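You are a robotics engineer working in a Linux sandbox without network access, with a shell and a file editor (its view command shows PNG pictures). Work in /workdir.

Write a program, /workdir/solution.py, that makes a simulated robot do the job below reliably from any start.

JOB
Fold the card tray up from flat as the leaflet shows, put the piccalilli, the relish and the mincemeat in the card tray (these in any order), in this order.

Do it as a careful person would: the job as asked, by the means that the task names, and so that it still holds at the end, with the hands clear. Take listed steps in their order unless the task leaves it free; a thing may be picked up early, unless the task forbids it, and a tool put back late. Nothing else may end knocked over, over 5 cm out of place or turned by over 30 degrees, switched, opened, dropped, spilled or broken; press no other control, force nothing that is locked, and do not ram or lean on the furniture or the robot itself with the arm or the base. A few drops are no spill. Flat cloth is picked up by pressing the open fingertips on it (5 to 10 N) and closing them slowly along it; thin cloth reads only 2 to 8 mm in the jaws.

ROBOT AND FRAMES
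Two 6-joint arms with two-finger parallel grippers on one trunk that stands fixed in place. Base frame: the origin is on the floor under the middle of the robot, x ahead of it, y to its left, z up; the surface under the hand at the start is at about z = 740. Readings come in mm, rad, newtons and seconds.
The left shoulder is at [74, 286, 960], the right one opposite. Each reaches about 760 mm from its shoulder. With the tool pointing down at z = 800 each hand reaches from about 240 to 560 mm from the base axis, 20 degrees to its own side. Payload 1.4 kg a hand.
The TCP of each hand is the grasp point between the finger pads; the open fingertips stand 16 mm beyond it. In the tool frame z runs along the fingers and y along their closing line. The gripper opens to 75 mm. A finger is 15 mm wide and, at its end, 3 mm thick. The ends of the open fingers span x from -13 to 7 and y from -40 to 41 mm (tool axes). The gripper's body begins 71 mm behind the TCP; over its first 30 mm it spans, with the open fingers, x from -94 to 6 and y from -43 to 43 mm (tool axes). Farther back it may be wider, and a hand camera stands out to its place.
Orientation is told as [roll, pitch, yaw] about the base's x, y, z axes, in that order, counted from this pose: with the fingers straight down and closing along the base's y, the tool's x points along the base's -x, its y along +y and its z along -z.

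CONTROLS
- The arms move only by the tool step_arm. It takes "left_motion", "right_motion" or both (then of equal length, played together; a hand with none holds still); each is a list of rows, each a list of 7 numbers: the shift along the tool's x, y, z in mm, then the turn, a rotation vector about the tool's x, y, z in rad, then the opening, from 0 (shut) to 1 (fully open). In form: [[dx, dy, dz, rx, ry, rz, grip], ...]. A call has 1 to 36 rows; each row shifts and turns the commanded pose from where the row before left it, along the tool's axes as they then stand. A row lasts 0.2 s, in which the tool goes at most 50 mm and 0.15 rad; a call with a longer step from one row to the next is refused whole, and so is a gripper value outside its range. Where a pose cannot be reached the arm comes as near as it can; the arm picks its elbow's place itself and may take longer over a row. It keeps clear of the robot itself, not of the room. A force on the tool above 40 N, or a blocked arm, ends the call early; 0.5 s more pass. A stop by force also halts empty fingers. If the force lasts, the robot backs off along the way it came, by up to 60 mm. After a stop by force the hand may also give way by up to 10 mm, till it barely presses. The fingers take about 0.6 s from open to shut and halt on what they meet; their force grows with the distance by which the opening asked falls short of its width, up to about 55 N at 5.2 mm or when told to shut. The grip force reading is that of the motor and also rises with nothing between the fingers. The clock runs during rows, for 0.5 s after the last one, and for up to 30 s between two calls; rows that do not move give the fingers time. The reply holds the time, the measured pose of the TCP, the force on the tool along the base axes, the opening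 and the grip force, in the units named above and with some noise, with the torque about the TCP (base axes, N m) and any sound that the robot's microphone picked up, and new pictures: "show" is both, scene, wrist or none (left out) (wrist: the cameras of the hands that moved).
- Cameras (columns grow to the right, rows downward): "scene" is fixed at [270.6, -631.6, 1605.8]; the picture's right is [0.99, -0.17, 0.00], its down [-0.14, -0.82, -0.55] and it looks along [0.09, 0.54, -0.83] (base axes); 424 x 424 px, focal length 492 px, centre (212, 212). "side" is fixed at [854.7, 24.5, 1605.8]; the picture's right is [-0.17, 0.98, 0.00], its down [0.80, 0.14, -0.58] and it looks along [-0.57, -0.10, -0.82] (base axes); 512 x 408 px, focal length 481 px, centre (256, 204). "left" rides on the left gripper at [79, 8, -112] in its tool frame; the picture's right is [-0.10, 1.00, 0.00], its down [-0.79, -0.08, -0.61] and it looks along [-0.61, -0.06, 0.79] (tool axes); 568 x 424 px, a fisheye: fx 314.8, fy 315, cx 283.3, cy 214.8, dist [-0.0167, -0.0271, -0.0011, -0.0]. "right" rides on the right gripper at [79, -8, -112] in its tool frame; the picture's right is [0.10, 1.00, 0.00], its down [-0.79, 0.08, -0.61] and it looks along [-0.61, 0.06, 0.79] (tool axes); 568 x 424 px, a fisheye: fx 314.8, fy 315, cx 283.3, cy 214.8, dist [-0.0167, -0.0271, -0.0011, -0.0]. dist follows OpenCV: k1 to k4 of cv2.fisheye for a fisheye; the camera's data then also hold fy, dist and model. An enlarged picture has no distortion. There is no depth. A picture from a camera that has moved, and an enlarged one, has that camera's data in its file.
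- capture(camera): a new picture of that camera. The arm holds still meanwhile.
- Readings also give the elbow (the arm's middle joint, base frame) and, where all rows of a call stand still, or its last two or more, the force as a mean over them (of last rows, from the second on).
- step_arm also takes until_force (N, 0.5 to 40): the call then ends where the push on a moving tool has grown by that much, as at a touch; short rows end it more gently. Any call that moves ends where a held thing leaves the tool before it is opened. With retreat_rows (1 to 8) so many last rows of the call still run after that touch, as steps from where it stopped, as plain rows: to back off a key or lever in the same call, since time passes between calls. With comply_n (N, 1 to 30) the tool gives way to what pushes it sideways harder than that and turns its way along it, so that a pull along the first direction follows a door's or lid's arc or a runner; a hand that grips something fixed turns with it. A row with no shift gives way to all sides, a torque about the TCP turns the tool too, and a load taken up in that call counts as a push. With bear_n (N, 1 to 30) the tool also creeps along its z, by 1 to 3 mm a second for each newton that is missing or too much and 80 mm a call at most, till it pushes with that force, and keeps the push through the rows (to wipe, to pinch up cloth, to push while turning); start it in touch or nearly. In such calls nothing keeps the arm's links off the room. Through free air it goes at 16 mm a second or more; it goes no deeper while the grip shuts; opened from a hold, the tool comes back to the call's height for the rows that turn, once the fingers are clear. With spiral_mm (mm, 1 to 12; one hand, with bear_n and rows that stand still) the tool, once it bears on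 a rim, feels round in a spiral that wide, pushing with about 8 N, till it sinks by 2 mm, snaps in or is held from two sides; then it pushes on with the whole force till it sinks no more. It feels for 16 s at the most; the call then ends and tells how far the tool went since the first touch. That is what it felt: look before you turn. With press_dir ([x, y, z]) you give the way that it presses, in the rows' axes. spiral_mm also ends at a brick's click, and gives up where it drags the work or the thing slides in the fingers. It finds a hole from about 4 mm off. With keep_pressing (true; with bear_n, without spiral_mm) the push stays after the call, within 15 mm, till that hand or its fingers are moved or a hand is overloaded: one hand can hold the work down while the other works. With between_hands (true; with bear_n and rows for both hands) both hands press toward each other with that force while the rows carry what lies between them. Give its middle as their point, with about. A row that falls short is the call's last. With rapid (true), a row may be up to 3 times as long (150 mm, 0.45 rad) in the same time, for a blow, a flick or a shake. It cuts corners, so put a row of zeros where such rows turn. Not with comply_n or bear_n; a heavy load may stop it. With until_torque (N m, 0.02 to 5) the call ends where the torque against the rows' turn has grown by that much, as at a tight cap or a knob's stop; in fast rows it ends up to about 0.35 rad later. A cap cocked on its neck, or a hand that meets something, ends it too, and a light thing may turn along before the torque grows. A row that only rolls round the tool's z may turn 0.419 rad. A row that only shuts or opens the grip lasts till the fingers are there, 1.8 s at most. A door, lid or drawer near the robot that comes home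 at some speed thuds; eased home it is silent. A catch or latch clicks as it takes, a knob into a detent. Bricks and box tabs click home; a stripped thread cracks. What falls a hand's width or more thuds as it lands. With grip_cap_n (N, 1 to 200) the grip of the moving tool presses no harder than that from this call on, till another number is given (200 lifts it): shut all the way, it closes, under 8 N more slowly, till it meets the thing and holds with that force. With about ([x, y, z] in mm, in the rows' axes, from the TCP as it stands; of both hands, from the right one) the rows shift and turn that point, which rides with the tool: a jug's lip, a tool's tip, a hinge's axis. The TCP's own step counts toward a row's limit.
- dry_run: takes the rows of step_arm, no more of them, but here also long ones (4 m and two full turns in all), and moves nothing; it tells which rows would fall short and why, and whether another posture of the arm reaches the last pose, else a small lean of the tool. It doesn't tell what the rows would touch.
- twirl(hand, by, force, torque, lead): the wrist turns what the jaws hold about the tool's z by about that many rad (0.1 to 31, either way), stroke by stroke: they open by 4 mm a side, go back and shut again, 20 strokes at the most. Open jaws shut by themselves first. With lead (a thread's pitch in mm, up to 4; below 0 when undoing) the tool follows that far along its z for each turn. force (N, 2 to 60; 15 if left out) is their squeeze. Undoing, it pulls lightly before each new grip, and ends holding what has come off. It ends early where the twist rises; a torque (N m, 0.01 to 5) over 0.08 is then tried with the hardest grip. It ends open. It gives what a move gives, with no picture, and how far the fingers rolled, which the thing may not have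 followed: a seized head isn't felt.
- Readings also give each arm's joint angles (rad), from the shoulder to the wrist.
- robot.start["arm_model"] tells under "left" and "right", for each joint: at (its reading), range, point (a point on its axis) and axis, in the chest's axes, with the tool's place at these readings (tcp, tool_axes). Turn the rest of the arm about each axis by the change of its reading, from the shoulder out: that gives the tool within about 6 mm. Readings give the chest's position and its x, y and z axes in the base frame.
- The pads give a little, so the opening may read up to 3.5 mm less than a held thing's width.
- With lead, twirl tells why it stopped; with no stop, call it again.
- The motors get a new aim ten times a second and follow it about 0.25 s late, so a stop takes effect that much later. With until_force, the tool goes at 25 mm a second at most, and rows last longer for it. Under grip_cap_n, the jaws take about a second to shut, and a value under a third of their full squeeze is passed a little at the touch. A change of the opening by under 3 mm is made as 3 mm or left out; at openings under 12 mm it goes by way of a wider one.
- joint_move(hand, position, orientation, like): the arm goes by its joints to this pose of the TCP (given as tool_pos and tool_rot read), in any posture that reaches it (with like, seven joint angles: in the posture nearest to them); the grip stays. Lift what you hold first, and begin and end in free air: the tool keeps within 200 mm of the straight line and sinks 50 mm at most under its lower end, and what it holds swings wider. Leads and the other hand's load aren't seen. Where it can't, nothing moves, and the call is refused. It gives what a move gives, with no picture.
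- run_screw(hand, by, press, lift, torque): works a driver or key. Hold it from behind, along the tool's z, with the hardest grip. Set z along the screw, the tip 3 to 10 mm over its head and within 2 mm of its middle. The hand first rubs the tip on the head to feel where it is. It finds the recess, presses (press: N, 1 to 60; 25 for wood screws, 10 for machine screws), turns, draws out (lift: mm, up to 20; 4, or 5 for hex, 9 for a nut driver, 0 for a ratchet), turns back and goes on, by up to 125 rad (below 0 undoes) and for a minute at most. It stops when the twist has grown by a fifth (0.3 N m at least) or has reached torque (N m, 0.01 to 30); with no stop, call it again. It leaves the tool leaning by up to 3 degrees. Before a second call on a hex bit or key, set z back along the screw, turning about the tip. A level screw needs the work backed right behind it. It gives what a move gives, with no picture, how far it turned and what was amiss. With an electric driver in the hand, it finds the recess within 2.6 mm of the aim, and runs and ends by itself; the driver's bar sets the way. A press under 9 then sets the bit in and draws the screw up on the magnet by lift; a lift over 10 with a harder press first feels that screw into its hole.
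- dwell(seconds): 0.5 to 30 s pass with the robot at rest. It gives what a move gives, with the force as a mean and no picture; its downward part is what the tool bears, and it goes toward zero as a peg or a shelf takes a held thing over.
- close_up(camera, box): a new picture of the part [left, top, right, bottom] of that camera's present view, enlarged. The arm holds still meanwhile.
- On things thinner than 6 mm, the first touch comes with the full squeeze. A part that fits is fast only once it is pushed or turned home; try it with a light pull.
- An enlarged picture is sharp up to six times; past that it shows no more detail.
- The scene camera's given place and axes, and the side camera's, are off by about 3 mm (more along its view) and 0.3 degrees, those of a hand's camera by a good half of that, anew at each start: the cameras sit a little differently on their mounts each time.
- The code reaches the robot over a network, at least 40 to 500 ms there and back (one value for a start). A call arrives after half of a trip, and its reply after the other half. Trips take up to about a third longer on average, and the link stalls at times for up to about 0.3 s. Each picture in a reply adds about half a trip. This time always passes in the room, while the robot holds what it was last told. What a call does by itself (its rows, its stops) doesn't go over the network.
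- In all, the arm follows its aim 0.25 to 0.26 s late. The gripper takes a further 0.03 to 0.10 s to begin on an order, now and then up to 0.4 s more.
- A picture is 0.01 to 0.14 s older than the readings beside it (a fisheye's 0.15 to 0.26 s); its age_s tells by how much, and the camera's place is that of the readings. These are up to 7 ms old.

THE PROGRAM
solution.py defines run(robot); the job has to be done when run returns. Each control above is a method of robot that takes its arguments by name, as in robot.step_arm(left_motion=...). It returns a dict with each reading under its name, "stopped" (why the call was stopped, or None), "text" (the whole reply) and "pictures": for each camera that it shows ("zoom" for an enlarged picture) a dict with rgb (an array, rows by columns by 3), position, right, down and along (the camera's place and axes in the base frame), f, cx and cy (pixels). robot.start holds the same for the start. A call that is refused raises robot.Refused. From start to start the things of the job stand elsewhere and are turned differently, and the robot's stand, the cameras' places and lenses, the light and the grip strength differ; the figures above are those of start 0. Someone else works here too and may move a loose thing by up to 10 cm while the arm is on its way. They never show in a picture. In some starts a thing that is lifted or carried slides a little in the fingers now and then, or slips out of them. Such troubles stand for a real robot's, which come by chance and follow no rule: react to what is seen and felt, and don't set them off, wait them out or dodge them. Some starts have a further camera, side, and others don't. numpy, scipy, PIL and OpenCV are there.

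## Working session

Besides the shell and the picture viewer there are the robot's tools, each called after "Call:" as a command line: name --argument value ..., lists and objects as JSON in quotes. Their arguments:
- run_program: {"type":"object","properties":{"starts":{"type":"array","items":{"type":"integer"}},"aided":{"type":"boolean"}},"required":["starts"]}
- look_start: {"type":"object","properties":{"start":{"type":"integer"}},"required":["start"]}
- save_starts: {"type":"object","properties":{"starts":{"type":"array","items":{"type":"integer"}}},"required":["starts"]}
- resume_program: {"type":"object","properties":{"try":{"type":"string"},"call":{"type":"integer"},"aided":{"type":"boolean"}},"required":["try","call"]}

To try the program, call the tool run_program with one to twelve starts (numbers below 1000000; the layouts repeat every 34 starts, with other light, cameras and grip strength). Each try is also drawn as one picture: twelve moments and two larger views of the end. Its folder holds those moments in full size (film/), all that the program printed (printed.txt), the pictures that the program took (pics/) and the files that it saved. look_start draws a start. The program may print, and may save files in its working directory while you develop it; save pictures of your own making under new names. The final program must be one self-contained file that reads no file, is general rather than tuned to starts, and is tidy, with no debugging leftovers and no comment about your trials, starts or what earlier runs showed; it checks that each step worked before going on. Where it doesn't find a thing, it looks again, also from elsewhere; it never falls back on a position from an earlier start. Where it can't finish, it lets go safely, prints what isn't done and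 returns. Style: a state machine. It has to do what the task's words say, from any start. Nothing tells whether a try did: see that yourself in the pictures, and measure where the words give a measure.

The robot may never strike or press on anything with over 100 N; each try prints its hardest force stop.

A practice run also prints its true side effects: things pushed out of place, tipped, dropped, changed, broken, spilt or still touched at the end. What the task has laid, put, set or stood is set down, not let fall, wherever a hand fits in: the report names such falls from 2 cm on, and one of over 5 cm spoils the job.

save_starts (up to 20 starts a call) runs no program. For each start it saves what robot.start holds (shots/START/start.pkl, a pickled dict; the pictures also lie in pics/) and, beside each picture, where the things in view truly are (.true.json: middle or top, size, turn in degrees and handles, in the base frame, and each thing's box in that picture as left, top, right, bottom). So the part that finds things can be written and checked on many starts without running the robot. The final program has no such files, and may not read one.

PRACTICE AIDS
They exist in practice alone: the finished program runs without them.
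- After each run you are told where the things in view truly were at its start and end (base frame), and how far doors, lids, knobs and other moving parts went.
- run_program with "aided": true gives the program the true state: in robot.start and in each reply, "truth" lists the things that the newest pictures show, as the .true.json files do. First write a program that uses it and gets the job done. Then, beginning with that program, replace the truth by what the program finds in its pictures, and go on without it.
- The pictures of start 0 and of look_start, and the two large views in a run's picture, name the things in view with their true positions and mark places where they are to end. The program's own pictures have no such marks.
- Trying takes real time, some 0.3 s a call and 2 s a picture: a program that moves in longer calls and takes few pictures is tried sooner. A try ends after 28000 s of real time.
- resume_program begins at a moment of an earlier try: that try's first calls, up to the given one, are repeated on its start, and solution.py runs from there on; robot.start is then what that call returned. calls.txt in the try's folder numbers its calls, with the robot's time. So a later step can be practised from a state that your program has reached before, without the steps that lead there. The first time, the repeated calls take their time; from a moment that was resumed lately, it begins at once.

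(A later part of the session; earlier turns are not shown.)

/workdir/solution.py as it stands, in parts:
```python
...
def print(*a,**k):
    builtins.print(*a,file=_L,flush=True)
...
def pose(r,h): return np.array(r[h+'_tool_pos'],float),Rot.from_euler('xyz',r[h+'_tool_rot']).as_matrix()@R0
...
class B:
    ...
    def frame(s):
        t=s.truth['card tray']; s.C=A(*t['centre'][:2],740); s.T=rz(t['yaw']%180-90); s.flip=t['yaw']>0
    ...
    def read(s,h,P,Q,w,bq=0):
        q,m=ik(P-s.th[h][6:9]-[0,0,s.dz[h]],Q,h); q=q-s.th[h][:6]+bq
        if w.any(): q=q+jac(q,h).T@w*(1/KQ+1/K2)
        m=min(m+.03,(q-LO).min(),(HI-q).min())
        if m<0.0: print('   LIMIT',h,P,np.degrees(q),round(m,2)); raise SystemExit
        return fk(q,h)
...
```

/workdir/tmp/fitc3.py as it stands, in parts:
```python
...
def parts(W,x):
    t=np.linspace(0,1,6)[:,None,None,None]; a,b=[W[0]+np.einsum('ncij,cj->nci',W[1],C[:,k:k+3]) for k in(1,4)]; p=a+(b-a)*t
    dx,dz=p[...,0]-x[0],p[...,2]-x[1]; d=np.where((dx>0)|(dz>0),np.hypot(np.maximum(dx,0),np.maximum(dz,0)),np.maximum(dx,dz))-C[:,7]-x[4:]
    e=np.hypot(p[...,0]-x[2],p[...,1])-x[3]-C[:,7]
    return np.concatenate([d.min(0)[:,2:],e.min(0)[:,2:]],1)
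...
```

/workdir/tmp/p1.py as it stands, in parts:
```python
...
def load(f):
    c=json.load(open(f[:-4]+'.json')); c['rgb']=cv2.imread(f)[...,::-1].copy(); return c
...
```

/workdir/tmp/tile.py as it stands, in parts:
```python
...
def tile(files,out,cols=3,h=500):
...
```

View /workdir/tmp/b.png

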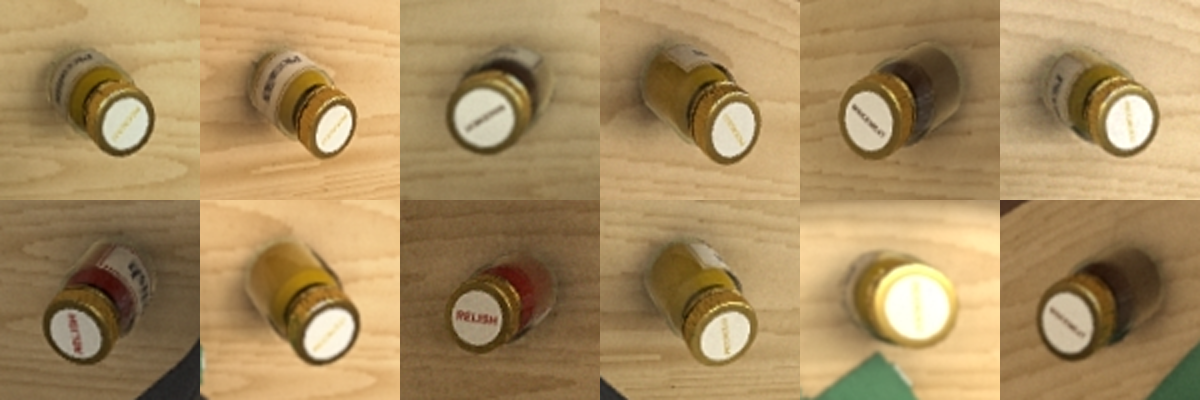

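```bash
mkdir -p /workdir/src; cd /workdir
cat > src/10_head.py <<'E'
"""Folds a card tray up from its flat blank and stands three jars in it.

The hand cameras find the blank, whose known outline also calibrates the arms.
A state machine then looks at the tray, picks the next step from what it sees,
does that step and looks again.

Lengths are in mm, forces in N and angles in degrees, except joint angles (rad).
The tray's frame has its origin on the table under the middle of the base, x across
the tray away from the robot, y along it to the left and z up.  A long wall is
named by the sign of x (`side`), an end by the sign of y (`end`).
"""
import itertools
import re
from dataclasses import dataclass, field, replace

import cv2
import numpy as np
from scipy import ndimage
from scipy.optimize import least_squares
from scipy.spatial.transform import Rotation

TABLE = 740.0
SIGNS = (1, -1)
HANDS = {1: "left", -1: "right"}


class Trouble(Exception):
    """A step cannot go on; the state machine lets go, looks and decides anew."""


# ---------------------------------------------------------------------- geometry

def vec(*values):
    return np.array(values, float)


def from_rotvec(v):
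    return cv2.Rodrigues(np.asarray(v, float))[0]


def to_rotvec(matrix):
    return Rotation.from_matrix(matrix).as_rotvec()


def cos_sin(degrees):
    return vec(np.cos(np.radians(degrees)), np.sin(np.radians(degrees)))


def rot_x(degrees):
    c, s = cos_sin(degrees)
    return np.array([[1, 0, 0], [0, c, -s], [0, s, c]])


def rot_y(degrees):
    c, s = cos_sin(degrees)
    return np.array([[c, 0, s], [0, 1, 0], [-s, 0, c]])


def rot_z(degrees):
    c, s = cos_sin(degrees)
    return np.array([[c, -s, 0], [s, c, 0], [0, 0, 1]])


def tan(degrees):
    return np.tan(np.radians(degrees))


def norm(v):
    return np.linalg.norm(v, axis=-1)


def segment_gaps(a0, a1, b0, b1):
    """Distances between the segments a0-a1 and b0-b1."""
    u, v, w = a1 - a0, b1 - b0, a0 - b0
    uu, uv, vv, uw, vw = ((p * q).sum(-1) for p, q in ((u, u), (u, v), (v, v), (u, w), (v, w)))
    s = np.clip((uv * vw - vv * uw) / (uu * vv - uv * uv + 1e-6), 0, 1)
    t = np.clip((uv * s + vw) / (vv + 1e-9), 0, 1)
    s = np.clip((uv * t - uw) / (uu + 1e-9), 0, 1)
    return norm(w + s[..., None] * u - t[..., None] * v)


@dataclass(frozen=True)
class Frame:
    """A frame that lies on the table, turned by `yaw` from the base frame."""
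    x: float = 0.0
    y: float = 0.0
    yaw: float = 0.0

    @property
    def origin(self):
        return vec(self.x, self.y, TABLE)

    @property
    def axes(self):
        return rot_z(self.yaw)

    def to_base(self, points):
        return np.asarray(points, float) @ self.axes.T + self.origin

    def from_base(self, points):
        return (np.asarray(points, float) - self.origin) @ self.axes


E
cat > src/20_arm.py <<'E'
# -------------------------------------------------------------------------- arms

DOWN = np.diag([-1.0, 1.0, -1.0])       # fingers down, closing along y, camera toward the robot
TIP = vec(0, 0, 16)                     # between the fingertips, in the tool frame
FULL = 75.0                             # widest opening
JOINT_LOW = vec(-2.58, -1.536, 0.035, -1.536, -1.536, -2.059)
JOINT_HIGH = vec(2.58, 2.059, 3.054, 1.536, 1.536, 2.059)
UPPER_ARM, FOREARM, WRIST, HAND = 264.0, vec(-60, 0, 245), 74.0, vec(44, 0, 166.3)
SERVO_STIFFNESS = vec(300, 380, 330, 10, 11, 8) * 1e3         # N mm / rad, seen by the motors
LINK_STIFFNESS = vec(1200, 1200, 1200, 100, 100, 100) * 1e3   # N mm / rad, not seen by them
JOINT_FRICTION = vec(1.5, 2, 1.5, 0.15, 0.15, 0.1) * 1e3      # N mm
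PLATFORM_FRONT, PLATFORM_TOP = 161.0, 870.0                   # the arms keep out of this block

# Capsules round the arm: link, one end, other end, radius.
CAPSULES = np.array([
    [0, 0, 0, 0, 3, -3, 264, 48], [1, -42, 5, -30, -72, -2, 9, 86],
    [1, -63, -4, 59, -43, 2, 244, 29], [1, -67, -1, 244, -58, 2, 258, 46],
    [2, -73, 1, 51, -75, 1, 81, 30], [2, 0, 3, 1, -40, -14, 59, 16],
    [3, -53, 13, -202, -41, -6, -140, 26], [3, -99, -40, -81, -89, 45, -71, 11],
    [3, -18, -45, -79, -15, 49, -86, 10], [3, -100, 0, -56, -2, 7, 3, 9],
    [3, -16, -10, -48, 16, 6, -1, 8], [3, 10, 1, -112, 92, 2, -123, 10]], float)

# Balls round the hand: x, y, z, radius.  A finger's y counts from its pad.
FINGER_BALLS = np.array([
    [1, 3, 12, 5], [1, 4, -8, 6], [-1, 8, -30, 9], [-4, 12, -52, 13], [-14, 3, -3, 5],
    [-28, 3, -16, 5], [-42, 4, -28, 6], [-62, 5, -44, 7], [-85, 6, -58, 8]], float)
BODY_BALLS = np.array([
    [-20, 30, -92, 24], [-20, -30, -92, 24], [-72, 30, -92, 24], [-72, -30, -92, 24],
    [-44, 0, -150, 40], [35, 0, -125, 14], [84, 0, -122, 22]], float)


def across(sign):
    """Fingers down and closing along x, with the camera toward that hand's own side."""
    return rot_z(-90 * sign) @ DOWN


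def links(q, sign):
    """Origin and axes of the upper arm, the forearm, the wrist and the tool."""
    q = np.degrees(q)
    swing = rot_z(q[0])
    upper, fore, wrist = (swing @ rot_y(a) for a in np.cumsum(q[1:4]))
    tool = wrist @ rot_x(q[4]) @ rot_z(q[5])
    shoulder = vec(60, 300 * sign, 960) + 20 * swing[:, 0]
    elbow = shoulder + UPPER_ARM * upper[:, 2]
    pitch = elbow + fore @ FOREARM
    tcp = pitch + WRIST * wrist[:, 2] + tool @ HAND
    return (shoulder, upper), (elbow, fore), (pitch, wrist), (tcp, tool)


def forward(q, sign):
    return links(q, sign)[3]


def inverse(position, axes, sign):
    """Joint angles for a pose of the tool, and the mm of reach that are left there."""
    w = position - axes @ HAND - vec(60, 300 * sign, 960)
    swing = np.arctan2(w[1], w[0])
    m = rot_z(-np.degrees(swing)) @ axes
    pitch = np.arctan2(m[0, 2], m[2, 2]) % (2 * np.pi)
    out = np.hypot(w[0], w[1]) - 20 - WRIST * np.sin(pitch)
    up = w[2] - WRIST * np.cos(pitch)
    span, fore, crook = np.hypot(out, up), norm(FOREARM), np.arctan2(-FOREARM[0], FOREARM[2])
    elbow = np.arccos(np.clip((span**2 - UPPER_ARM**2 - fore**2) / (2 * UPPER_ARM * fore), -1, 1))
    lift = np.arctan2(out, up) - np.arctan2(fore * np.sin(elbow), UPPER_ARM + fore * np.cos(elbow))
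    q = vec(swing, lift, elbow + crook, pitch - lift - elbow - crook,
            np.arcsin(np.clip(-m[1, 2], -1, 1)), np.arctan2(m[1, 0], m[1, 1]))
    return q, UPPER_ARM + fore - span


def jacobian(q, sign):
    (shoulder, upper), (elbow, _), (pitch, wrist), (tcp, tool) = links(q, sign)
    yaw = pitch + WRIST * wrist[:, 2]
    points = np.array([vec(60, 300 * sign, 0), shoulder, elbow, pitch, yaw, yaw])
    axes = np.array([vec(0, 0, 1), upper[:, 1], upper[:, 1], upper[:, 1], wrist[:, 0], tool[:, 2]])
    return np.vstack([np.cross(axes, tcp - points).T, axes.T])


def capsule_ends(q, sign):
    frames = links(q, sign)
    origins = np.array([frames[int(k)][0] for k in CAPSULES[:, 0]])
    axes = np.array([frames[int(k)][1] for k in CAPSULES[:, 0]])
    return [origins + np.einsum("cij,cj->ci", axes, CAPSULES[:, k:k + 3]) for k in (1, 4)]


def gap_between_arms(q_left, q_right):
    (a0, a1), (b0, b1) = capsule_ends(q_left, 1), capsule_ends(q_right, -1)
    gaps = segment_gaps(a0[:, None], a1[:, None], b0[None], b1[None])
    return (gaps - CAPSULES[:, 7][:, None] - CAPSULES[:, 7][None]).min()


def gap_to_platform(q, sign):
    a, b = (ends[3:] for ends in capsule_ends(q, sign))
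    p = a + (b - a) * np.linspace(0, 1, 6)[:, None, None]
    gaps = np.hypot(np.maximum(p[..., 0] - PLATFORM_FRONT + 25, 0),
                    np.maximum(p[..., 2] - PLATFORM_TOP + 25, 0))
    return (gaps - CAPSULES[3:, 7] - 25).min()


def hand_balls(position, axes, opening):
    """Centres and radii of the balls round a hand whose TCP is at `position`."""
    finger = FINGER_BALLS + vec(0, opening / 2, 0, 0)
    balls = np.vstack([finger, finger * vec(1, -1, 1, 1), BODY_BALLS])
    return position + balls[:, :3] @ axes.T, balls[:, 3]


def read_pose(reply, sign):
    hand = HANDS[sign]
    turn = Rotation.from_euler("xyz", reply[hand + "_tool_rot"]).as_matrix()
    return vec(*reply[hand + "_tool_pos"]), turn @ DOWN


@dataclass
class Calibration:
    """How an arm truly differs from its readings."""
    sign: int
    values: np.ndarray = field(default_factory=lambda: np.zeros(15))
    tip_lift: float = 0.0

    # Likely size of the values: joint zeros, shift of the base, shift and turn of the camera.
    SPREAD = vec(.015, .02, .02, .08, .04, .03, 20, 10, 10, 2, 2, 3, .004, .004, .004)

    def true_pose(self, q):
        position, axes = forward(q + self.values[:6], self.sign)
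        return position + self.values[6:9] + vec(0, 0, self.tip_lift), axes

    def joints(self, position, axes):
        """The joint readings at a true pose, and the mm of reach that are left."""
        q, spare = inverse(position - self.values[6:9] - vec(0, 0, self.tip_lift), axes, self.sign)
        return q - self.values[:6], spare

    def camera(self, q):
        """Place of the hand's camera, and its right, down and along as columns."""
        position, axes = self.true_pose(q)
        s = self.sign
        mount = Rotation.from_matrix([[-0.0975 * s, -0.7867, -0.6096],
                                      [0.9952, -0.077 * s, -0.0597 * s],
                                      [0, -0.6125, 0.7904]]).as_matrix()
        place = position - vec(0, 0, self.tip_lift) + axes @ (vec(79, 8 * s, -112) + self.values[9:12])
        return place, axes @ from_rotvec(self.values[12:15]) @ mount


E
cat > src/30_motion.py <<'E'
# ------------------------------------------------------------------------ motion

@dataclass
class Way:
    """A waypoint: the tool point `tip` is at `at`, with the tool's axes `axes`.

    The joints are soft, so a force or torque that the tip is to exert is turned
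    into a command that lies beyond the pose.  What is None stays as it was,
    except that a waypoint without `force` and `torque` exerts none.
    """
    at: tuple = None
    axes: np.ndarray = None
    opening: float = None
    rows: int = 1
    tip: np.ndarray = None
    force: tuple = None
    torque: tuple = None
    keep: bool = False


def wait(rows=2, opening=None):
    """Rows in which the pose and the push stay as they are."""
    return Way(opening=opening, rows=rows, keep=True)


@dataclass
class Aim:
    """What an arm is told in one row: true pose, push, opening, and the pose to command."""
    position: np.ndarray
    axes: np.ndarray
    wrench: np.ndarray
    opening: float
    tip: np.ndarray
    command: tuple = None


class Arms:
    """Moves both arms along waypoints that are given in a frame on the table."""

    def __init__(self, robot):
        self.robot = robot
        self.reply = robot.start
        self.frame = Frame()
        self.calibration = {s: Calibration(s) for s in SIGNS}
        self.aim = {}
        self.clicks = 0
        for sign in SIGNS:
            self.take_command(sign, read_pose(self.reply, sign), self.width(sign))

    # ---- readings

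    def width(self, sign):
        return min(FULL, self.reply[HANDS[sign] + "_width"])

    def grip_force(self, sign):
        return self.reply[HANDS[sign] + "_grip_force"]

    def joints(self, sign):
        return inverse(*read_pose(self.reply, sign), sign)[0]

    def motor_torques(self, sign):
        hand = HANDS[sign]
        wrench = np.r_[self.reply[hand + "_wrist_force"], 1e3 * vec(*self.reply[hand + "_wrist_torque"])]
        return -jacobian(self.joints(sign), sign).T @ wrench

    def force(self, sign):
        """The force that the tip exerts, in the frame's axes."""
        jac = jacobian(self.joints(sign), sign)
        lever = read_pose(self.reply, sign)[1] @ self.aim[sign].tip
        per_newton = jac[:3].T + jac[3:].T @ np.cross(lever, np.eye(3)).T
        force = np.linalg.lstsq(per_newton / JOINT_FRICTION[:, None],
                                self.motor_torques(sign) / JOINT_FRICTION, rcond=None)[0]
        return force @ self.frame.axes

    def where(self, sign, tip=None):
        """Where a tool point truly is, in the frame; the last waypoint's tip by default."""
        q = self.joints(sign) - self.motor_torques(sign) / LINK_STIFFNESS
        position, axes = self.calibration[sign].true_pose(q)
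        return self.frame.from_base(position + axes @ (self.aim[sign].tip if tip is None else tip))

    # ---- planning

    def take_command(self, sign, command, opening):
        """Go on from a commanded pose, with no push."""
        position, axes = self.calibration[sign].true_pose(inverse(*command, sign)[0])
        self.aim[sign] = Aim(position, axes, np.zeros(6), opening, TIP, command)

    def recalibrated(self):
        for sign, aim in list(self.aim.items()):
            self.take_command(sign, aim.command, aim.opening)

    def resolve(self, way, last):
        """The aim at the end of a waypoint."""
        tip = last.tip if way.keep else TIP if way.tip is None else way.tip
        axes = last.axes if way.axes is None else self.frame.axes @ way.axes
        point = last.position + last.axes @ tip if way.at is None else self.frame.to_base(way.at)
        wrench = last.wrench
        if not way.keep:
            force, torque = (self.frame.axes @ vec(*(v or (0, 0, 0))) for v in (way.force, way.torque))
            wrench = np.r_[force, np.cross(axes @ tip, force) + torque]
        opening = last.opening if way.opening is None else way.opening
        return Aim(point - axes @ tip, axes, wrench, opening, tip)

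    def commanded_joints(self, sign, aim):
        """Joint angles to command for an aim, and the room (about mm) left to their limits."""
        q, spare = self.calibration[sign].joints(aim.position, aim.axes)
        if aim.wrench.any():
            q = q + jacobian(q, sign).T @ aim.wrench * (1 / SERVO_STIFFNESS + 1 / LINK_STIFFNESS)
        return q, min(3 * spare + 6, 200 * (q - JOINT_LOW).min(), 200 * (JOINT_HIGH - q).min())

    def room(self, sign, ways):
        """The least room that an arm has along these waypoints, to its limits and the platform."""
        aim, least = self.aim[sign], np.inf
        for way in ways:
            aim = self.resolve(way, aim)
            q, room = self.commanded_joints(sign, aim)
            least = min(least, room, gap_to_platform(q, sign))
        return least

    def roomiest(self, options, build, enough=14):
        """The first option whose waypoints {hand: ways} have enough room, else the roomiest."""
        best, most = None, -np.inf
        for option in options:
            room = min(self.room(sign, ways) for sign, ways in build(option).items())
            if room >= enough:
                return option
            if room > most:
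                best, most = option, room
        return best

    def interpolate(self, sign, ways):
        """One aim for each row."""
        last, aims = self.aim[sign], []
        for way in ways:
            end = self.resolve(way, last)
            start, stop = (a.position + a.axes @ end.tip for a in (last, end))
            turn = to_rotvec(last.axes.T @ end.axes)
            command = forward(self.commanded_joints(sign, end)[0], sign)
            rows = int(np.ceil(max(way.rows, norm(command[0] - last.command[0]) / 30, norm(stop - start) / 30,
                                   norm(to_rotvec(last.command[1].T @ command[1])) / 0.11)))
            for part in np.arange(1, rows + 1) / rows:
                axes = last.axes @ from_rotvec(turn * part)
                aim = Aim(start + (stop - start) * part - axes @ end.tip, axes,
                          last.wrench + (end.wrench - last.wrench) * part,
                          last.opening + (end.opening - last.opening) * part, end.tip)
                q, room = self.commanded_joints(sign, aim)
                if room < -12:
                    raise Trouble(f"a pose is out of the {HANDS[sign]} arm's reach")
                aim.command = forward(np.clip(q, JOINT_LOW + 0.01, JOINT_HIGH - 0.01), sign)
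                aims.append(aim)
            last = aims[-1]
        return aims

    def as_rows(self, sign, aims):
        (position, axes), rows = self.aim[sign].command, []
        for aim in aims:
            shift, turn = (aim.command[0] - position) @ axes, to_rotvec(axes.T @ aim.command[1])
            shift, turn = shift / max(1, norm(shift) / 49), turn / max(1, norm(turn) / 0.149)
            position, axes = position + axes @ shift, axes @ from_rotvec(turn)
            aim.command = position, axes
            rows.append([*map(float, shift), *map(float, turn), float(np.clip(aim.opening / FULL, 0, 1))])
        return rows

    # ---- moving

    def note(self, reply):
        self.reply = reply
        for heard in re.findall(r"heard: (.*)", reply["text"]):
            self.clicks += heard.count("click")

    def resync(self):
        """After a stop, work out the commanded poses from the readings and the motors' torques."""
        self.dwell(0.5)
        for sign in SIGNS:
            q = self.joints(sign) + self.motor_torques(sign) / SERVO_STIFFNESS
            self.take_command(sign, forward(q, sign), self.aim[sign].opening)

    def dwell(self, seconds):
        self.note(self.robot.dwell(seconds=seconds))

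    def move(self, ways, carrying=False):
        """Play the waypoints {hand: ways} together.

        The robot stops where a grip slackens.  On card that is part of the work and
        the rest is played; when `carrying` it raises Trouble, as does any other stop.
        """
        plan = {sign: self.interpolate(sign, w) for sign, w in ways.items()}
        length = max(map(len, plan.values()))
        plan = {sign: aims + [replace(aims[-1])] * (length - len(aims)) for sign, aims in plan.items()}
        done = 0
        while done < length:
            batch = {sign: aims[done:done + 36] for sign, aims in plan.items()}
            rows = {HANDS[sign] + "_motion": self.as_rows(sign, aims) for sign, aims in batch.items()}
            try:
                self.note(self.robot.step_arm(**rows))
            except self.robot.Refused as refusal:
                raise Trouble(f"a move was refused: {refusal}") from refusal
            stopped, fell_short = self.reply["stopped"], "out of reach" in self.reply["text"]
            row = re.search(r"row (\d+)", stopped or "")
            played = min(int(row[1]) if row else 36, length - done)
            for sign, aims in batch.items():
                self.aim[sign] = aims[played - 1]
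            done += played
            if stopped or fell_short:
                self.resync()
                if fell_short or carrying or "left the tool" not in stopped:
                    raise Trouble(stopped or "a move fell short")

    def land(self, ways, push=9):
        """Set fingertips down {hand: way} by a move straight down; gives where they came to rest."""
        depth = dict.fromkeys(ways, 9)

        def at(sign, height, rows):
            return replace(ways[sign], at=vec(*ways[sign].at) + vec(0, 0, height), rows=rows)

        self.move({s: [at(s, 35, 1), at(s, 10, 2), at(s, -depth[s], 4), wait()] for s in ways})
        for _ in range(4):
            loose = [s for s in ways if -self.force(s)[2] < push]
            if not loose:
                break
            for sign in loose:
                depth[sign] += 3
            self.move({s: [at(s, -depth[s], 2), wait(1)] for s in loose})
        return {sign: self.where(sign) for sign in ways}

    def picture(self, sign):
        picture = self.robot.capture(camera=HANDS[sign])["pictures"][HANDS[sign]]
        return View(picture, self.joints(sign), self.calibration[sign])


E
python3 - <<'E'
import json
print(json.load(open('/workdir/runs/073_start2/pics/'+sorted(__import__('os').listdir('/workdir/runs/073_start2/pics'))[-4])))
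import pickle; s=pickle.load(open('/workdir/shots/1/start.pkl','rb')); print({k:v for k,v in s['pictures']['left'].items() if k!='rgb'})
E
cat runs/072_start2/log.txt | grep -i stopped; grep -rh "stopped\|TEXT" runs/*/log.txt | sed 's/.*stopped/stopped/' | cut -c1-150 | sed 's/[0-9]\+/N/g' | sort | uniq -c | sort -rn | head -12
```

```text
{'position': [345.8, 73.8, 932.7], 'right': [0.4543, 0.8897, -0.0454], 'down': [0.6557, -0.2993, 0.6932], 'along': [0.6031, -0.3446, -0.7193], 'f': 314.8, 'cx': 283.3, 'cy': 214.8, 'fy': 315.0, 'dist': [-0.0167, -0.0271, -0.0011, -0.0], 'model': 'fisheye', 'age_s': 0.195}
{'position': array([ 233.4,  124.7, 1064.8]), 'right': array([ 0.102 ,  0.9948, -0.0069]), 'down': array([ 0.7867, -0.0764,  0.6125]), 'along': array([ 0.6089, -0.0679, -0.7904]), 'f': 314.8, 'cx': 283.3, 'cy': 214.8, 'fy': 315.0, 'dist': array([-0.0167, -0.0271, -0.0011, -0.    ]), 'model': 'fisheye', 'age_s': 0.239}
dn l p [ -1.1 110.6  30.4] e [-1.1  0.6 -2.6] ea [-0.2  0.6 -0.1] F [-0.  -0.7 -0.5] w 9.5 gf 4.1 stopped in row 4 (left hand): the held thing left the tool; 
     30 stopped in row N (right hand): the force on the tool passed its limit 
     15   TEXT ["left hand out of reach, approached as far as the arm can: row N (row N: the arm would meet the robot's body; short by N.N mm and N.N rad)"]
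      8 stopped in row N (left hand): the force on the tool passed i
      6   TEXT ['the right forearm leant on something, up to N N']
      6   TEXT ['left hand out of reach, approached as far as the arm can: row N (row N: the arm would meet the other arm; short by N.N mm and N.N rad)']
      5   TEXT ['stops so far: N, the hardest at N N']
      3 stopped in row N (right hand): the held thing left the tool;
      3 stopped in row N (left hand): the held thing left the tool; 
      3   TEXT ['the left forearm leant on something, up to N N']
      2 stopped in row N (right hand): the force on the tool passed 
      2   TEXT ['right hand out of reach, approached as far as the arm can: row N (row N: the arm would meet the other arm; short by N.N mm and N.N rad)']
      2   TEXT ['right hand out of reach, approached as far as the arm can: row N (row N: joint N at its end (N is at the shoulder); short by N.N mm and N.N
```

```bash
cd /workdir; python3 - <<'E'
import re
p='src/30_motion.py'; s=open(p).read()
s=s.replace('''        length = max(map(len, plan.values()))
        plan = {sign: aims + [replace(aims[-1])] * (length - len(aims)) for sign, aims in plan.items()}
        done = 0
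        while done < length:
            batch = {sign: aims[done:done + 36] for sign, aims in plan.items()}
            rows = {HANDS[sign] + "_motion": self.as_rows(sign, aims) for sign, aims in batch.items()}
''','''        length = max(map(len, plan.values()))
        for sign in SIGNS:
            aims = plan.setdefault(sign, [self.aim[sign]])
            aims += aims[-1:] * (length - len(aims))
        done = 0
        while done < length:
            batch = {sign: [replace(a) for a in aims[done:done + 36]] for sign, aims in plan.items()}
            rows = {HANDS[sign] + "_motion": self.as_rows(sign, aims) for sign, aims in batch.items()}
''')
open(p,'w').write(s)
E
cat > src/40_tray.py <<'E'
# -------------------------------------------------------------------------- tray

CARD = 3.0                                  # thickness; the hinges lie in its middle
HALF_WIDTH, HALF_LENGTH = 56.5, 113.3       # of the base
WALL_HEIGHT, WALL_END = 48.5, 110.0         # of a long wall; the ears hinge on its ends
OUTER, TOP, INNER = 48.0, 6.8, 46.1         # the three panels of an end
BLANK_WIDTH = HALF_WIDTH + WALL_HEIGHT      # half sizes of the flat blank
BLANK_LENGTH = HALF_LENGTH + OUTER + TOP + INNER
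JAR_RADIUS, JAR_HEIGHT, LID_RADIUS, LABEL_RADIUS = 26.0, 70.0, 22.5, 17.0


def box(a0, a1, b0, b1):
    return [(a0, b0), (a1, b0), (a1, b1), (a0, b1)]


def sample_outline(corners, step=5.0):
    """Points along a counter-clockwise outline, and the outward normals there."""
    points, normals = [], []
    for a, b in zip(np.array(corners, float), np.roll(corners, -1, 0)):
        length = norm(b - a)
        along = (b - a) / length
        for t in np.linspace(2.5, length - 2.5, int(length / step)):
            points.append(a + t * along)
            normals.append((along[1], -along[0]))
    return np.array(points), np.array(normals)


def split_outline(corners, step=30.0):
    """The outline with its long sides split, as a fisheye bends them."""
    sides = zip(np.array(corners, float), np.roll(corners, -1, 0))
    return np.vstack([np.linspace(a, b, int(norm(b - a) / step) + 1, endpoint=False) for a, b in sides])


EAR_SHAPE = [(3.5, 0), (46, 0), (44.5, 27), (30.5, 52), (7.5, 52), (3.5, 48)]
END_SHAPES = [box(-58.3, 58.3, 0, OUTER), box(-54, 54, 0, TOP), [(-54, 0), (54, 0), (51.3, INNER), (-51.3, INNER)]]
SHAPES = ([box(-HALF_WIDTH, HALF_WIDTH, -HALF_LENGTH, HALF_LENGTH)]
          + [box(0, WALL_HEIGHT, -WALL_END, WALL_END), EAR_SHAPE, EAR_SHAPE] * 2 + END_SHAPES * 2)
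OUTLINES = [split_outline(shape) for shape in SHAPES]


def edge_samples():
    """Panel, place and normal of points on the panels' edges, leaving out the tabs."""
    rows = []
    for panel, shape in enumerate(SHAPES):
        for point, normal in zip(*sample_outline(shape)):
            if not (shape is END_SHAPES[2] and normal[1] > 0.9 and 18 < abs(point[0]) < 42):
                rows.append([panel, *point, *normal])
    rows = np.array(rows)
    return rows[:, 0].astype(int), rows[:, 1:3], rows[:, 3:5]


EDGE_PANELS, EDGE_POINTS, EDGE_NORMALS = edge_samples()

# A tray is told by 15 numbers: x, y and yaw of its frame, and its hinges (0 flat, 90 folded).
POSE = [0, 1, 2]
WALL = {1: 3, -1: 4}
EAR = {(1, 1): 5, (1, -1): 6, (-1, 1): 7, (-1, -1): 8}      # by end and side
CHAIN = {1: [9, 10, 11], -1: [12, 13, 14]}                  # outer, top and inner hinge


class Tray:
    def __init__(self, values):
        self.values = np.array(values, float)

    @classmethod
    def flat(cls, frame):
        return cls([frame.x, frame.y, frame.yaw] + [0] * 12)

    @property
    def frame(self):
        return Frame(*self.values[POSE])

    def wall(self, side):
        return self.values[WALL[side]]

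    def ear(self, end, side):
        return self.values[EAR[end, side]]

    def outer(self, end):
        return self.values[CHAIN[end][0]]

    def flap(self, end):
        """Angle between the table and the last panel of an end."""
        return self.values[CHAIN[end]].sum()

    def but(self, index, value):
        values = self.values.copy()
        values[index] = value
        return Tray(values)

    def panels(self):
        """For each panel: its origin, its two axes and the normal of its inner face."""
        x, y, z = np.eye(3)
        panels = [(z * CARD / 2, x, y, z)]
        for side in SIGNS:
            c, s = cos_sin(self.wall(side))
            hinge, up, inward = vec(side * HALF_WIDTH, 0, CARD / 2), side * c * x + s * z, c * z - side * s * x
            panels.append((hinge, up, y, inward))
            for end in SIGNS:
                c, s = cos_sin(self.ear(end, side))
                panels.append((hinge + end * WALL_END * y, up, end * c * y + s * inward, c * inward - end * s * y))
        for end in SIGNS:
            hinge = vec(0, end * HALF_LENGTH, CARD / 2)
            for length, angle in zip((OUTER, TOP, INNER), np.cumsum(self.values[CHAIN[end]])):
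                c, s = cos_sin(angle)
                panels.append((hinge, x, end * c * y + s * z, c * z - end * s * y))
                hinge = hinge + length * panels[-1][2]
        panels = np.array(panels) @ self.frame.axes.T
        panels[:, 0] += self.frame.origin
        return panels

    def faces(self, eye):
        """The panels as they are seen from `eye`: each by the face that looks that way."""
        panels = self.panels()
        facing = np.sign(((eye - panels[:, 0]) * panels[:, 3]).sum(1))
        panels[:, 0] += facing[:, None] * panels[:, 3] * CARD / 2
        return panels

    def edges(self, eye):
        """The edge samples in the base frame, and their outward normals."""
        faces = self.faces(eye)[EDGE_PANELS]
        span = faces[:, 1:3]
        return (faces[:, 0] + np.einsum("nk,nki->ni", EDGE_POINTS, span),
                np.einsum("nk,nki->ni", EDGE_NORMALS, span))

    def polygons(self, eye):
        return [face[0] + outline @ face[1:3] for face, outline in zip(self.faces(eye), OUTLINES)]


E
cat > src/50_vision.py <<'E'
# ------------------------------------------------------------------------ vision

def disc(radius):
    return cv2.getStructuringElement(cv2.MORPH_ELLIPSE, (2 * radius + 1, 2 * radius + 1))


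def sample(image, pixels, outside=0.0):
    """Values of an image between its pixels; `pixels` has rows and columns of points."""
    pixels = np.asarray(pixels, np.float32) - 0.5
    return cv2.remap(image.astype(np.float32), pixels[..., 0], pixels[..., 1], cv2.INTER_LINEAR,
                     borderMode=cv2.BORDER_CONSTANT, borderValue=outside)


class View:
    """A picture of a hand's camera, sorted into green card, bare table and the robot's dark parts."""

    def __init__(self, picture, joints, calibration):
        self.joints, self.calibration = joints, calibration
        self.focal, self.centre = vec(picture["f"], picture["fy"]), vec(picture["cx"], picture["cy"])
        self.distortion = np.r_[np.asarray(picture["dist"], float)[::-1], 1.0]
        rgb = picture["rgb"].astype(np.float32)
        self.contrast, self.blue = rgb[..., 1] - rgb[..., 0], rgb[..., 2] + 4
        smooth = cv2.GaussianBlur(rgb, (0, 0), 0.8) + 4
        green, pale = np.log(smooth[..., 1] / smooth[..., 0]), np.log(smooth[..., 2] / smooth[..., 1])
        red, light = pale - 1.3 * green, smooth.mean(2)
        woody = (red < 0.03) & (pale < -0.25) & (green < -0.08)
        woody &= light >= (np.median(light[woody]) if woody.any() else 0)
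        red, pale, light = (a - np.median(a[woody]) if woody.any() else a for a in (red, pale, np.log(light)))
        self.card = green > 0.12
        self.table = (abs(red) < 0.11) & (pale > -0.25) & (pale < 0.12) & (light > -1.2)
        dark = ((light < -1.2) | ((light < -0.6) & (pale > 0.15))) & ~self.card
        self.hidden = cv2.dilate(cv2.morphologyEx(dark.astype(np.uint8), cv2.MORPH_OPEN, disc(3)), disc(2)) > 0
        self.evidence = np.where(self.card, 1, np.where(self.hidden, 0, -1)).astype(np.float32)

    def camera(self):
        return self.calibration.camera(self.joints)

    def project(self, points, camera=None):
        place, axes = camera or self.camera()
        p = (points - place) @ axes
        radius = np.hypot(p[..., 0], p[..., 1]) + 1e-9
        angle = np.minimum(np.arctan2(radius, p[..., 2]), 1.3)
        scale = angle * np.polyval(self.distortion, angle**2) / radius
        return self.centre + self.focal * p[..., :2] * scale[..., None]

    def silhouette(self, tray, camera):
        mask = np.zeros(self.card.shape, np.uint8)
        polygons = tray.polygons(camera[0])
        corners = np.round((self.project(np.vstack(polygons), camera) - 0.5) * 16).astype(np.int32)
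        for polygon in np.split(corners, np.cumsum([len(p) for p in polygons])[:-1]):
            cv2.fillPoly(mask, [polygon], 1, shift=4)
        return mask

    def find_edges(self, tray, camera, reach):
        """Where the tray's silhouette is seen: its edge samples, their pixels and the normals there."""
        points, normals = tray.edges(camera[0])
        pixels = self.project(points, camera)
        ahead = self.project(points + np.cross(normals, tray.panels()[EDGE_PANELS, 3]), camera) - pixels
        out = np.c_[ahead[:, 1], -ahead[:, 0]] / (norm(ahead)[:, None] + 1e-9)
        out *= np.sign(((self.project(points + normals, camera) - pixels) * out).sum(1))[:, None]
        steps = np.arange(-reach - 3, reach + 3.01, 0.5)
        lines = pixels[:, None] + steps[None, :, None] * out[:, None]
        mask = cv2.morphologyEx(self.silhouette(tray, camera), cv2.MORPH_CLOSE, disc(2))
        near = sample(mask, pixels[:, None] + vec(-3, 2.5, 5)[None, :, None] * out[:, None])
        on_rim = (near[:, 0] > 0.9) & (near[:, 1:].max(1) < 0.1)
        contrast, evidence = sample(self.contrast, lines), sample(self.evidence, lines)
        fall = (contrast[:, 4:-8] - contrast[:, 8:-4]) * ((evidence[:, :-12] > 0.9) & (evidence[:, 12:] < -0.9))
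        rows, best = np.arange(len(fall)), np.clip(fall.argmax(1), 1, fall.shape[1] - 2)
        before, peak, after = (fall[rows, best + k] for k in (-1, 0, 1))
        offset = steps[6 + best] + 0.5 * np.clip(0.5 * (before - after) / (before - 2 * peak + after - 1e-6), -1, 1)
        found = on_rim & (peak > 3) & (before > 0) & (after > 0)
        return np.flatnonzero(found), (pixels + offset[:, None] * out)[found], out[found]


def nudged(camera, change):
    return camera[0] + change[:3], from_rotvec(change[3:]) @ camera[1]


def fit_edges(views, tray, tray_spread, camera_spread, reaches):
    """Fit the tray's numbers and the cameras' poses, each within its spread, to the silhouettes.

    Gives the tray, the cameras, the fit's Jacobian and the misfits in pixels.
    """
    free = np.flatnonzero(tray_spread)
    spread = np.r_[tray_spread[free], np.tile(camera_spread, len(views))]
    cameras = [view.camera() for view in views]

    def unpack(x):
        changes = x[len(free):].reshape(-1, 6)
        return tray.but(free, tray.values[free] + x[:len(free)]), list(map(nudged, cameras, changes))

    def misfits(x):
        now, poses = unpack(x)
        return np.concatenate([((view.project(now.edges(pose[0])[0][index], pose) - pixels) * out).sum(1)
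                               for view, pose, (index, pixels, out) in zip(views, poses, edges)])

    def residuals(x, soft):
        e = misfits(x)
        return np.r_[np.sign(e) * soft * np.sqrt(np.log1p((e / soft)**2)), x / spread]

    x = np.zeros(len(spread))
    for reach in reaches:
        now, poses = unpack(x)
        edges = [view.find_edges(now, pose, reach) for view, pose in zip(views, poses)]
        fit = least_squares(residuals, x, x_scale=spread, args=(max(0.7, reach / 5),), max_nfev=8)
        x = fit.x
    return (*unpack(x), fit.jac, misfits(x))


def table_grid(xs, ys, height):
    x, y = np.meshgrid(xs, ys, indexing="ij")
    return np.stack([x, y, np.full_like(x, TABLE + height, float)], -1)


def blank_template(yaw, cell):
    """+1 on the flat blank and -1 in a band round it, with the blank's middle in the centre."""
    half = int(260 / cell)
    mask = np.zeros((2 * half + 1, 2 * half + 1), np.uint8)
    for polygon in Tray.flat(Frame(yaw=yaw)).polygons(vec(0, 0, 2 * TABLE)):
        cv2.fillPoly(mask, [np.round(polygon[:, 1::-1] / cell + half).astype(np.int32)], 1)
    return 2 * mask.astype(np.float32) - cv2.dilate(mask, disc(int(24 / cell)))


def match_blank(view, yaws, cell=6.0):
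    """The share of the blank that is seen, and its frame, where it best matches the view."""
    xs, ys = np.arange(-60, 1000, cell), np.arange(-800, 800, cell)
    evidence = sample(view.evidence, view.project(table_grid(xs, ys, CARD)))
    matches = []
    for yaw in yaws:
        template = blank_template(yaw, cell)
        _, score, _, (j, i) = cv2.minMaxLoc(cv2.matchTemplate(evidence, template, cv2.TM_CCORR))
        half = len(template) // 2
        matches.append((score / abs(template).sum(), Frame(xs[i + half], ys[j + half], yaw)))
    return max(matches, key=lambda match: match[0])


@dataclass
class Sighting:
    """A camera's pose in the frame of the flat blank, and the weights of its errors."""
    view: View
    place: np.ndarray
    axes: np.ndarray
    weights: np.ndarray


def sight_blank(view, frame):
    """Measure the camera's pose from the outline of the flat blank; None if too little shows."""
    spread = vec(40, 40, 40, 0.12, 0.12, 0.12)
    _, [(place, axes)], jac, misfits = fit_edges([view], Tray.flat(frame), np.zeros(15), spread, (20, 12, 6, 3, 3))
    if len(misfits) < 55 or np.median(abs(misfits)) > 0.6:
        return None
    covariance = np.linalg.inv(jac.T @ jac) + np.diag(vec(0.7, 0.7, 0.7, 0.0025, 0.0025, 0.0025)**2)
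    weights = np.linalg.inv(np.linalg.cholesky(covariance))
    return Sighting(view, frame.from_base(place), frame.axes.T @ axes, weights)


def calibrate(calibrations, batches):
    """Fit both arms' errors to batches [(frame of the blank, sightings)]; gives the fitted frames."""
    spread = np.tile(Calibration.SPREAD, 2)

    def apply(x):
        for sign, values in zip(SIGNS, x[:30].reshape(2, 15)):
            calibrations[sign].values = values.copy()
        return [Frame(*pose) for pose in x[30:].reshape(-1, 3)]

    def residuals(x):
        errors = []
        for frame, (_, sightings) in zip(apply(x), batches):
            for seen in sightings:
                place, axes = seen.view.camera()
                turn = to_rotvec(axes @ (frame.axes @ seen.axes).T)
                errors.append(seen.weights @ np.r_[place - frame.to_base(seen.place), turn])
        return np.concatenate(errors + [x[:30] / spread])

    start = np.concatenate([calibrations[s].values for s in SIGNS] + [(f.x, f.y, f.yaw) for f, _ in batches])
    scale = np.r_[spread, np.tile((10, 10, 2), len(batches))]
    return apply(least_squares(residuals, start, x_scale=scale, loss="soft_l1", f_scale=2.5, max_nfev=30).x)


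E
cat > dev/survey0.py <<'E'
SURVEY = [((330, 160, 200), 0, 8), ((340, 400, 200), 0, 8), ((400, 330, 190), -90, 0), ((400, 170, 170), -60, 0), ((330,200,180),30,20)]
def survey_way(sign, at, heading, lean):
    return Way((at[0], sign * at[1], at[2]), rot_y(-lean) @ rot_z(sign * heading) @ DOWN, FULL)
import pickle
def run(robot):
    arms=Arms(robot); out=[]; truth={}; chk=[]
    for x in robot.start.get('truth') or []: truth[x['name']]=x
    for pose in SURVEY:
        arms.move({s:[survey_way(s,*pose),wait(2)] for s in SIGNS})
        for s in SIGNS:
            r=robot.capture(camera=HANDS[s]); out.append((s,arms.joints(s),r['pictures'][HANDS[s]]))
            for x in r.get('truth') or []: truth[x['name']]=x
            chk.append((arms.joints(s),arms.motor_torques(s),inverse(*arms.aim[s].command,s)[0]))
    pickle.dump((truth,out,chk),open('survey.pkl','wb'))
E
cat > tmp/build.sh <<'E'
#!/bin/bash
cd /workdir; cat src/*.py "$@" > solution.py; python3 -m py_compile solution.py
E
chmod +x tmp/build.sh; tmp/build.sh dev/survey0.py; cat > tmp/t1.py <<'E'
import sys,pickle; sys.path.insert(0,'/workdir')
from solution import *
class R:
    class Refused(Exception): pass
for i in range(34):
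    r=R(); r.start=pickle.load(open(f'/workdir/shots/{i}/start.pkl','rb')); a=Arms(r); o=[]
    for pose in SURVEY:
        P={s:a.interpolate(s,[survey_way(s,*pose)]) for s in SIGNS}; n=max(map(len,P.values())); g=[];m=[]
        for k in range(n):
            q={s:a.commanded_joints(s,P[s][min(k,len(P[s])-1)]) for s in SIGNS}; g.append(gap_between_arms(q[1][0],q[-1][0])); m.append(min(q[1][1],q[-1][1],gap_to_platform(q[1][0],1)))
        o.append((n,int(min(g)),int(min(m)),int(m[-1])))
        for s in SIGNS: a.aim[s]=P[s][-1]
    print(i,o if i==0 else o[0],end='; ')
    q=a.joints(1); assert abs(q-np.array(r.start['left_joint angles'])[[0,1,3,4,5,6]]).max()>=0
E
python3 tmp/t1.py
```

```text
0 [(13, 194, 31, 82), (9, 258, 84, 84), (15, 414, 63, 63), (6, 113, 60, 60), (15, 123, 67, 145)]; 1 (2, 164, 53, 82); 2 (5, 166, 38, 82); 3 (5, 119, 61, 82); 4 (4, 101, 49, 82); 5 (13, 194, 54, 82); 6 (3, 167, 38, 82); 7 (2, 160, 70, 82); 8 (5, 124, 25, 82); 9 (2, 163, 57, 82); 10 (5, 143, 38, 82); 11 (2, 193, 69, 82); 12 (5, 136, 57, 82); 13 (4, 194, 26, 82); 14 (2, 168, 64, 82); 15 (5, 194, 26, 82); 16 (4, 158, 25, 82); 17 (2, 177, 54, 82); 18 (9, 194, 36, 82); 19 (3, 148, 42, 82); 20 (3, 158, 61, 82); 21 (9, 194, 20, 82); 22 (13, 194, 14, 82); 23 (5, 116, 36, 82); 24 (6, 194, 35, 82); 25 (3, 169, 62, 82); 26 (9, 194, 68, 82); 27 (10, 194, 24, 82); 28 (13, 194, 54, 82); 29 (12, 194, 54, 82); 30 (10, 194, 63, 82); 31 (5, 114, 37, 82); 32 (11, 194, 55, 82); 33 (11, 194, 39, 82); 
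```

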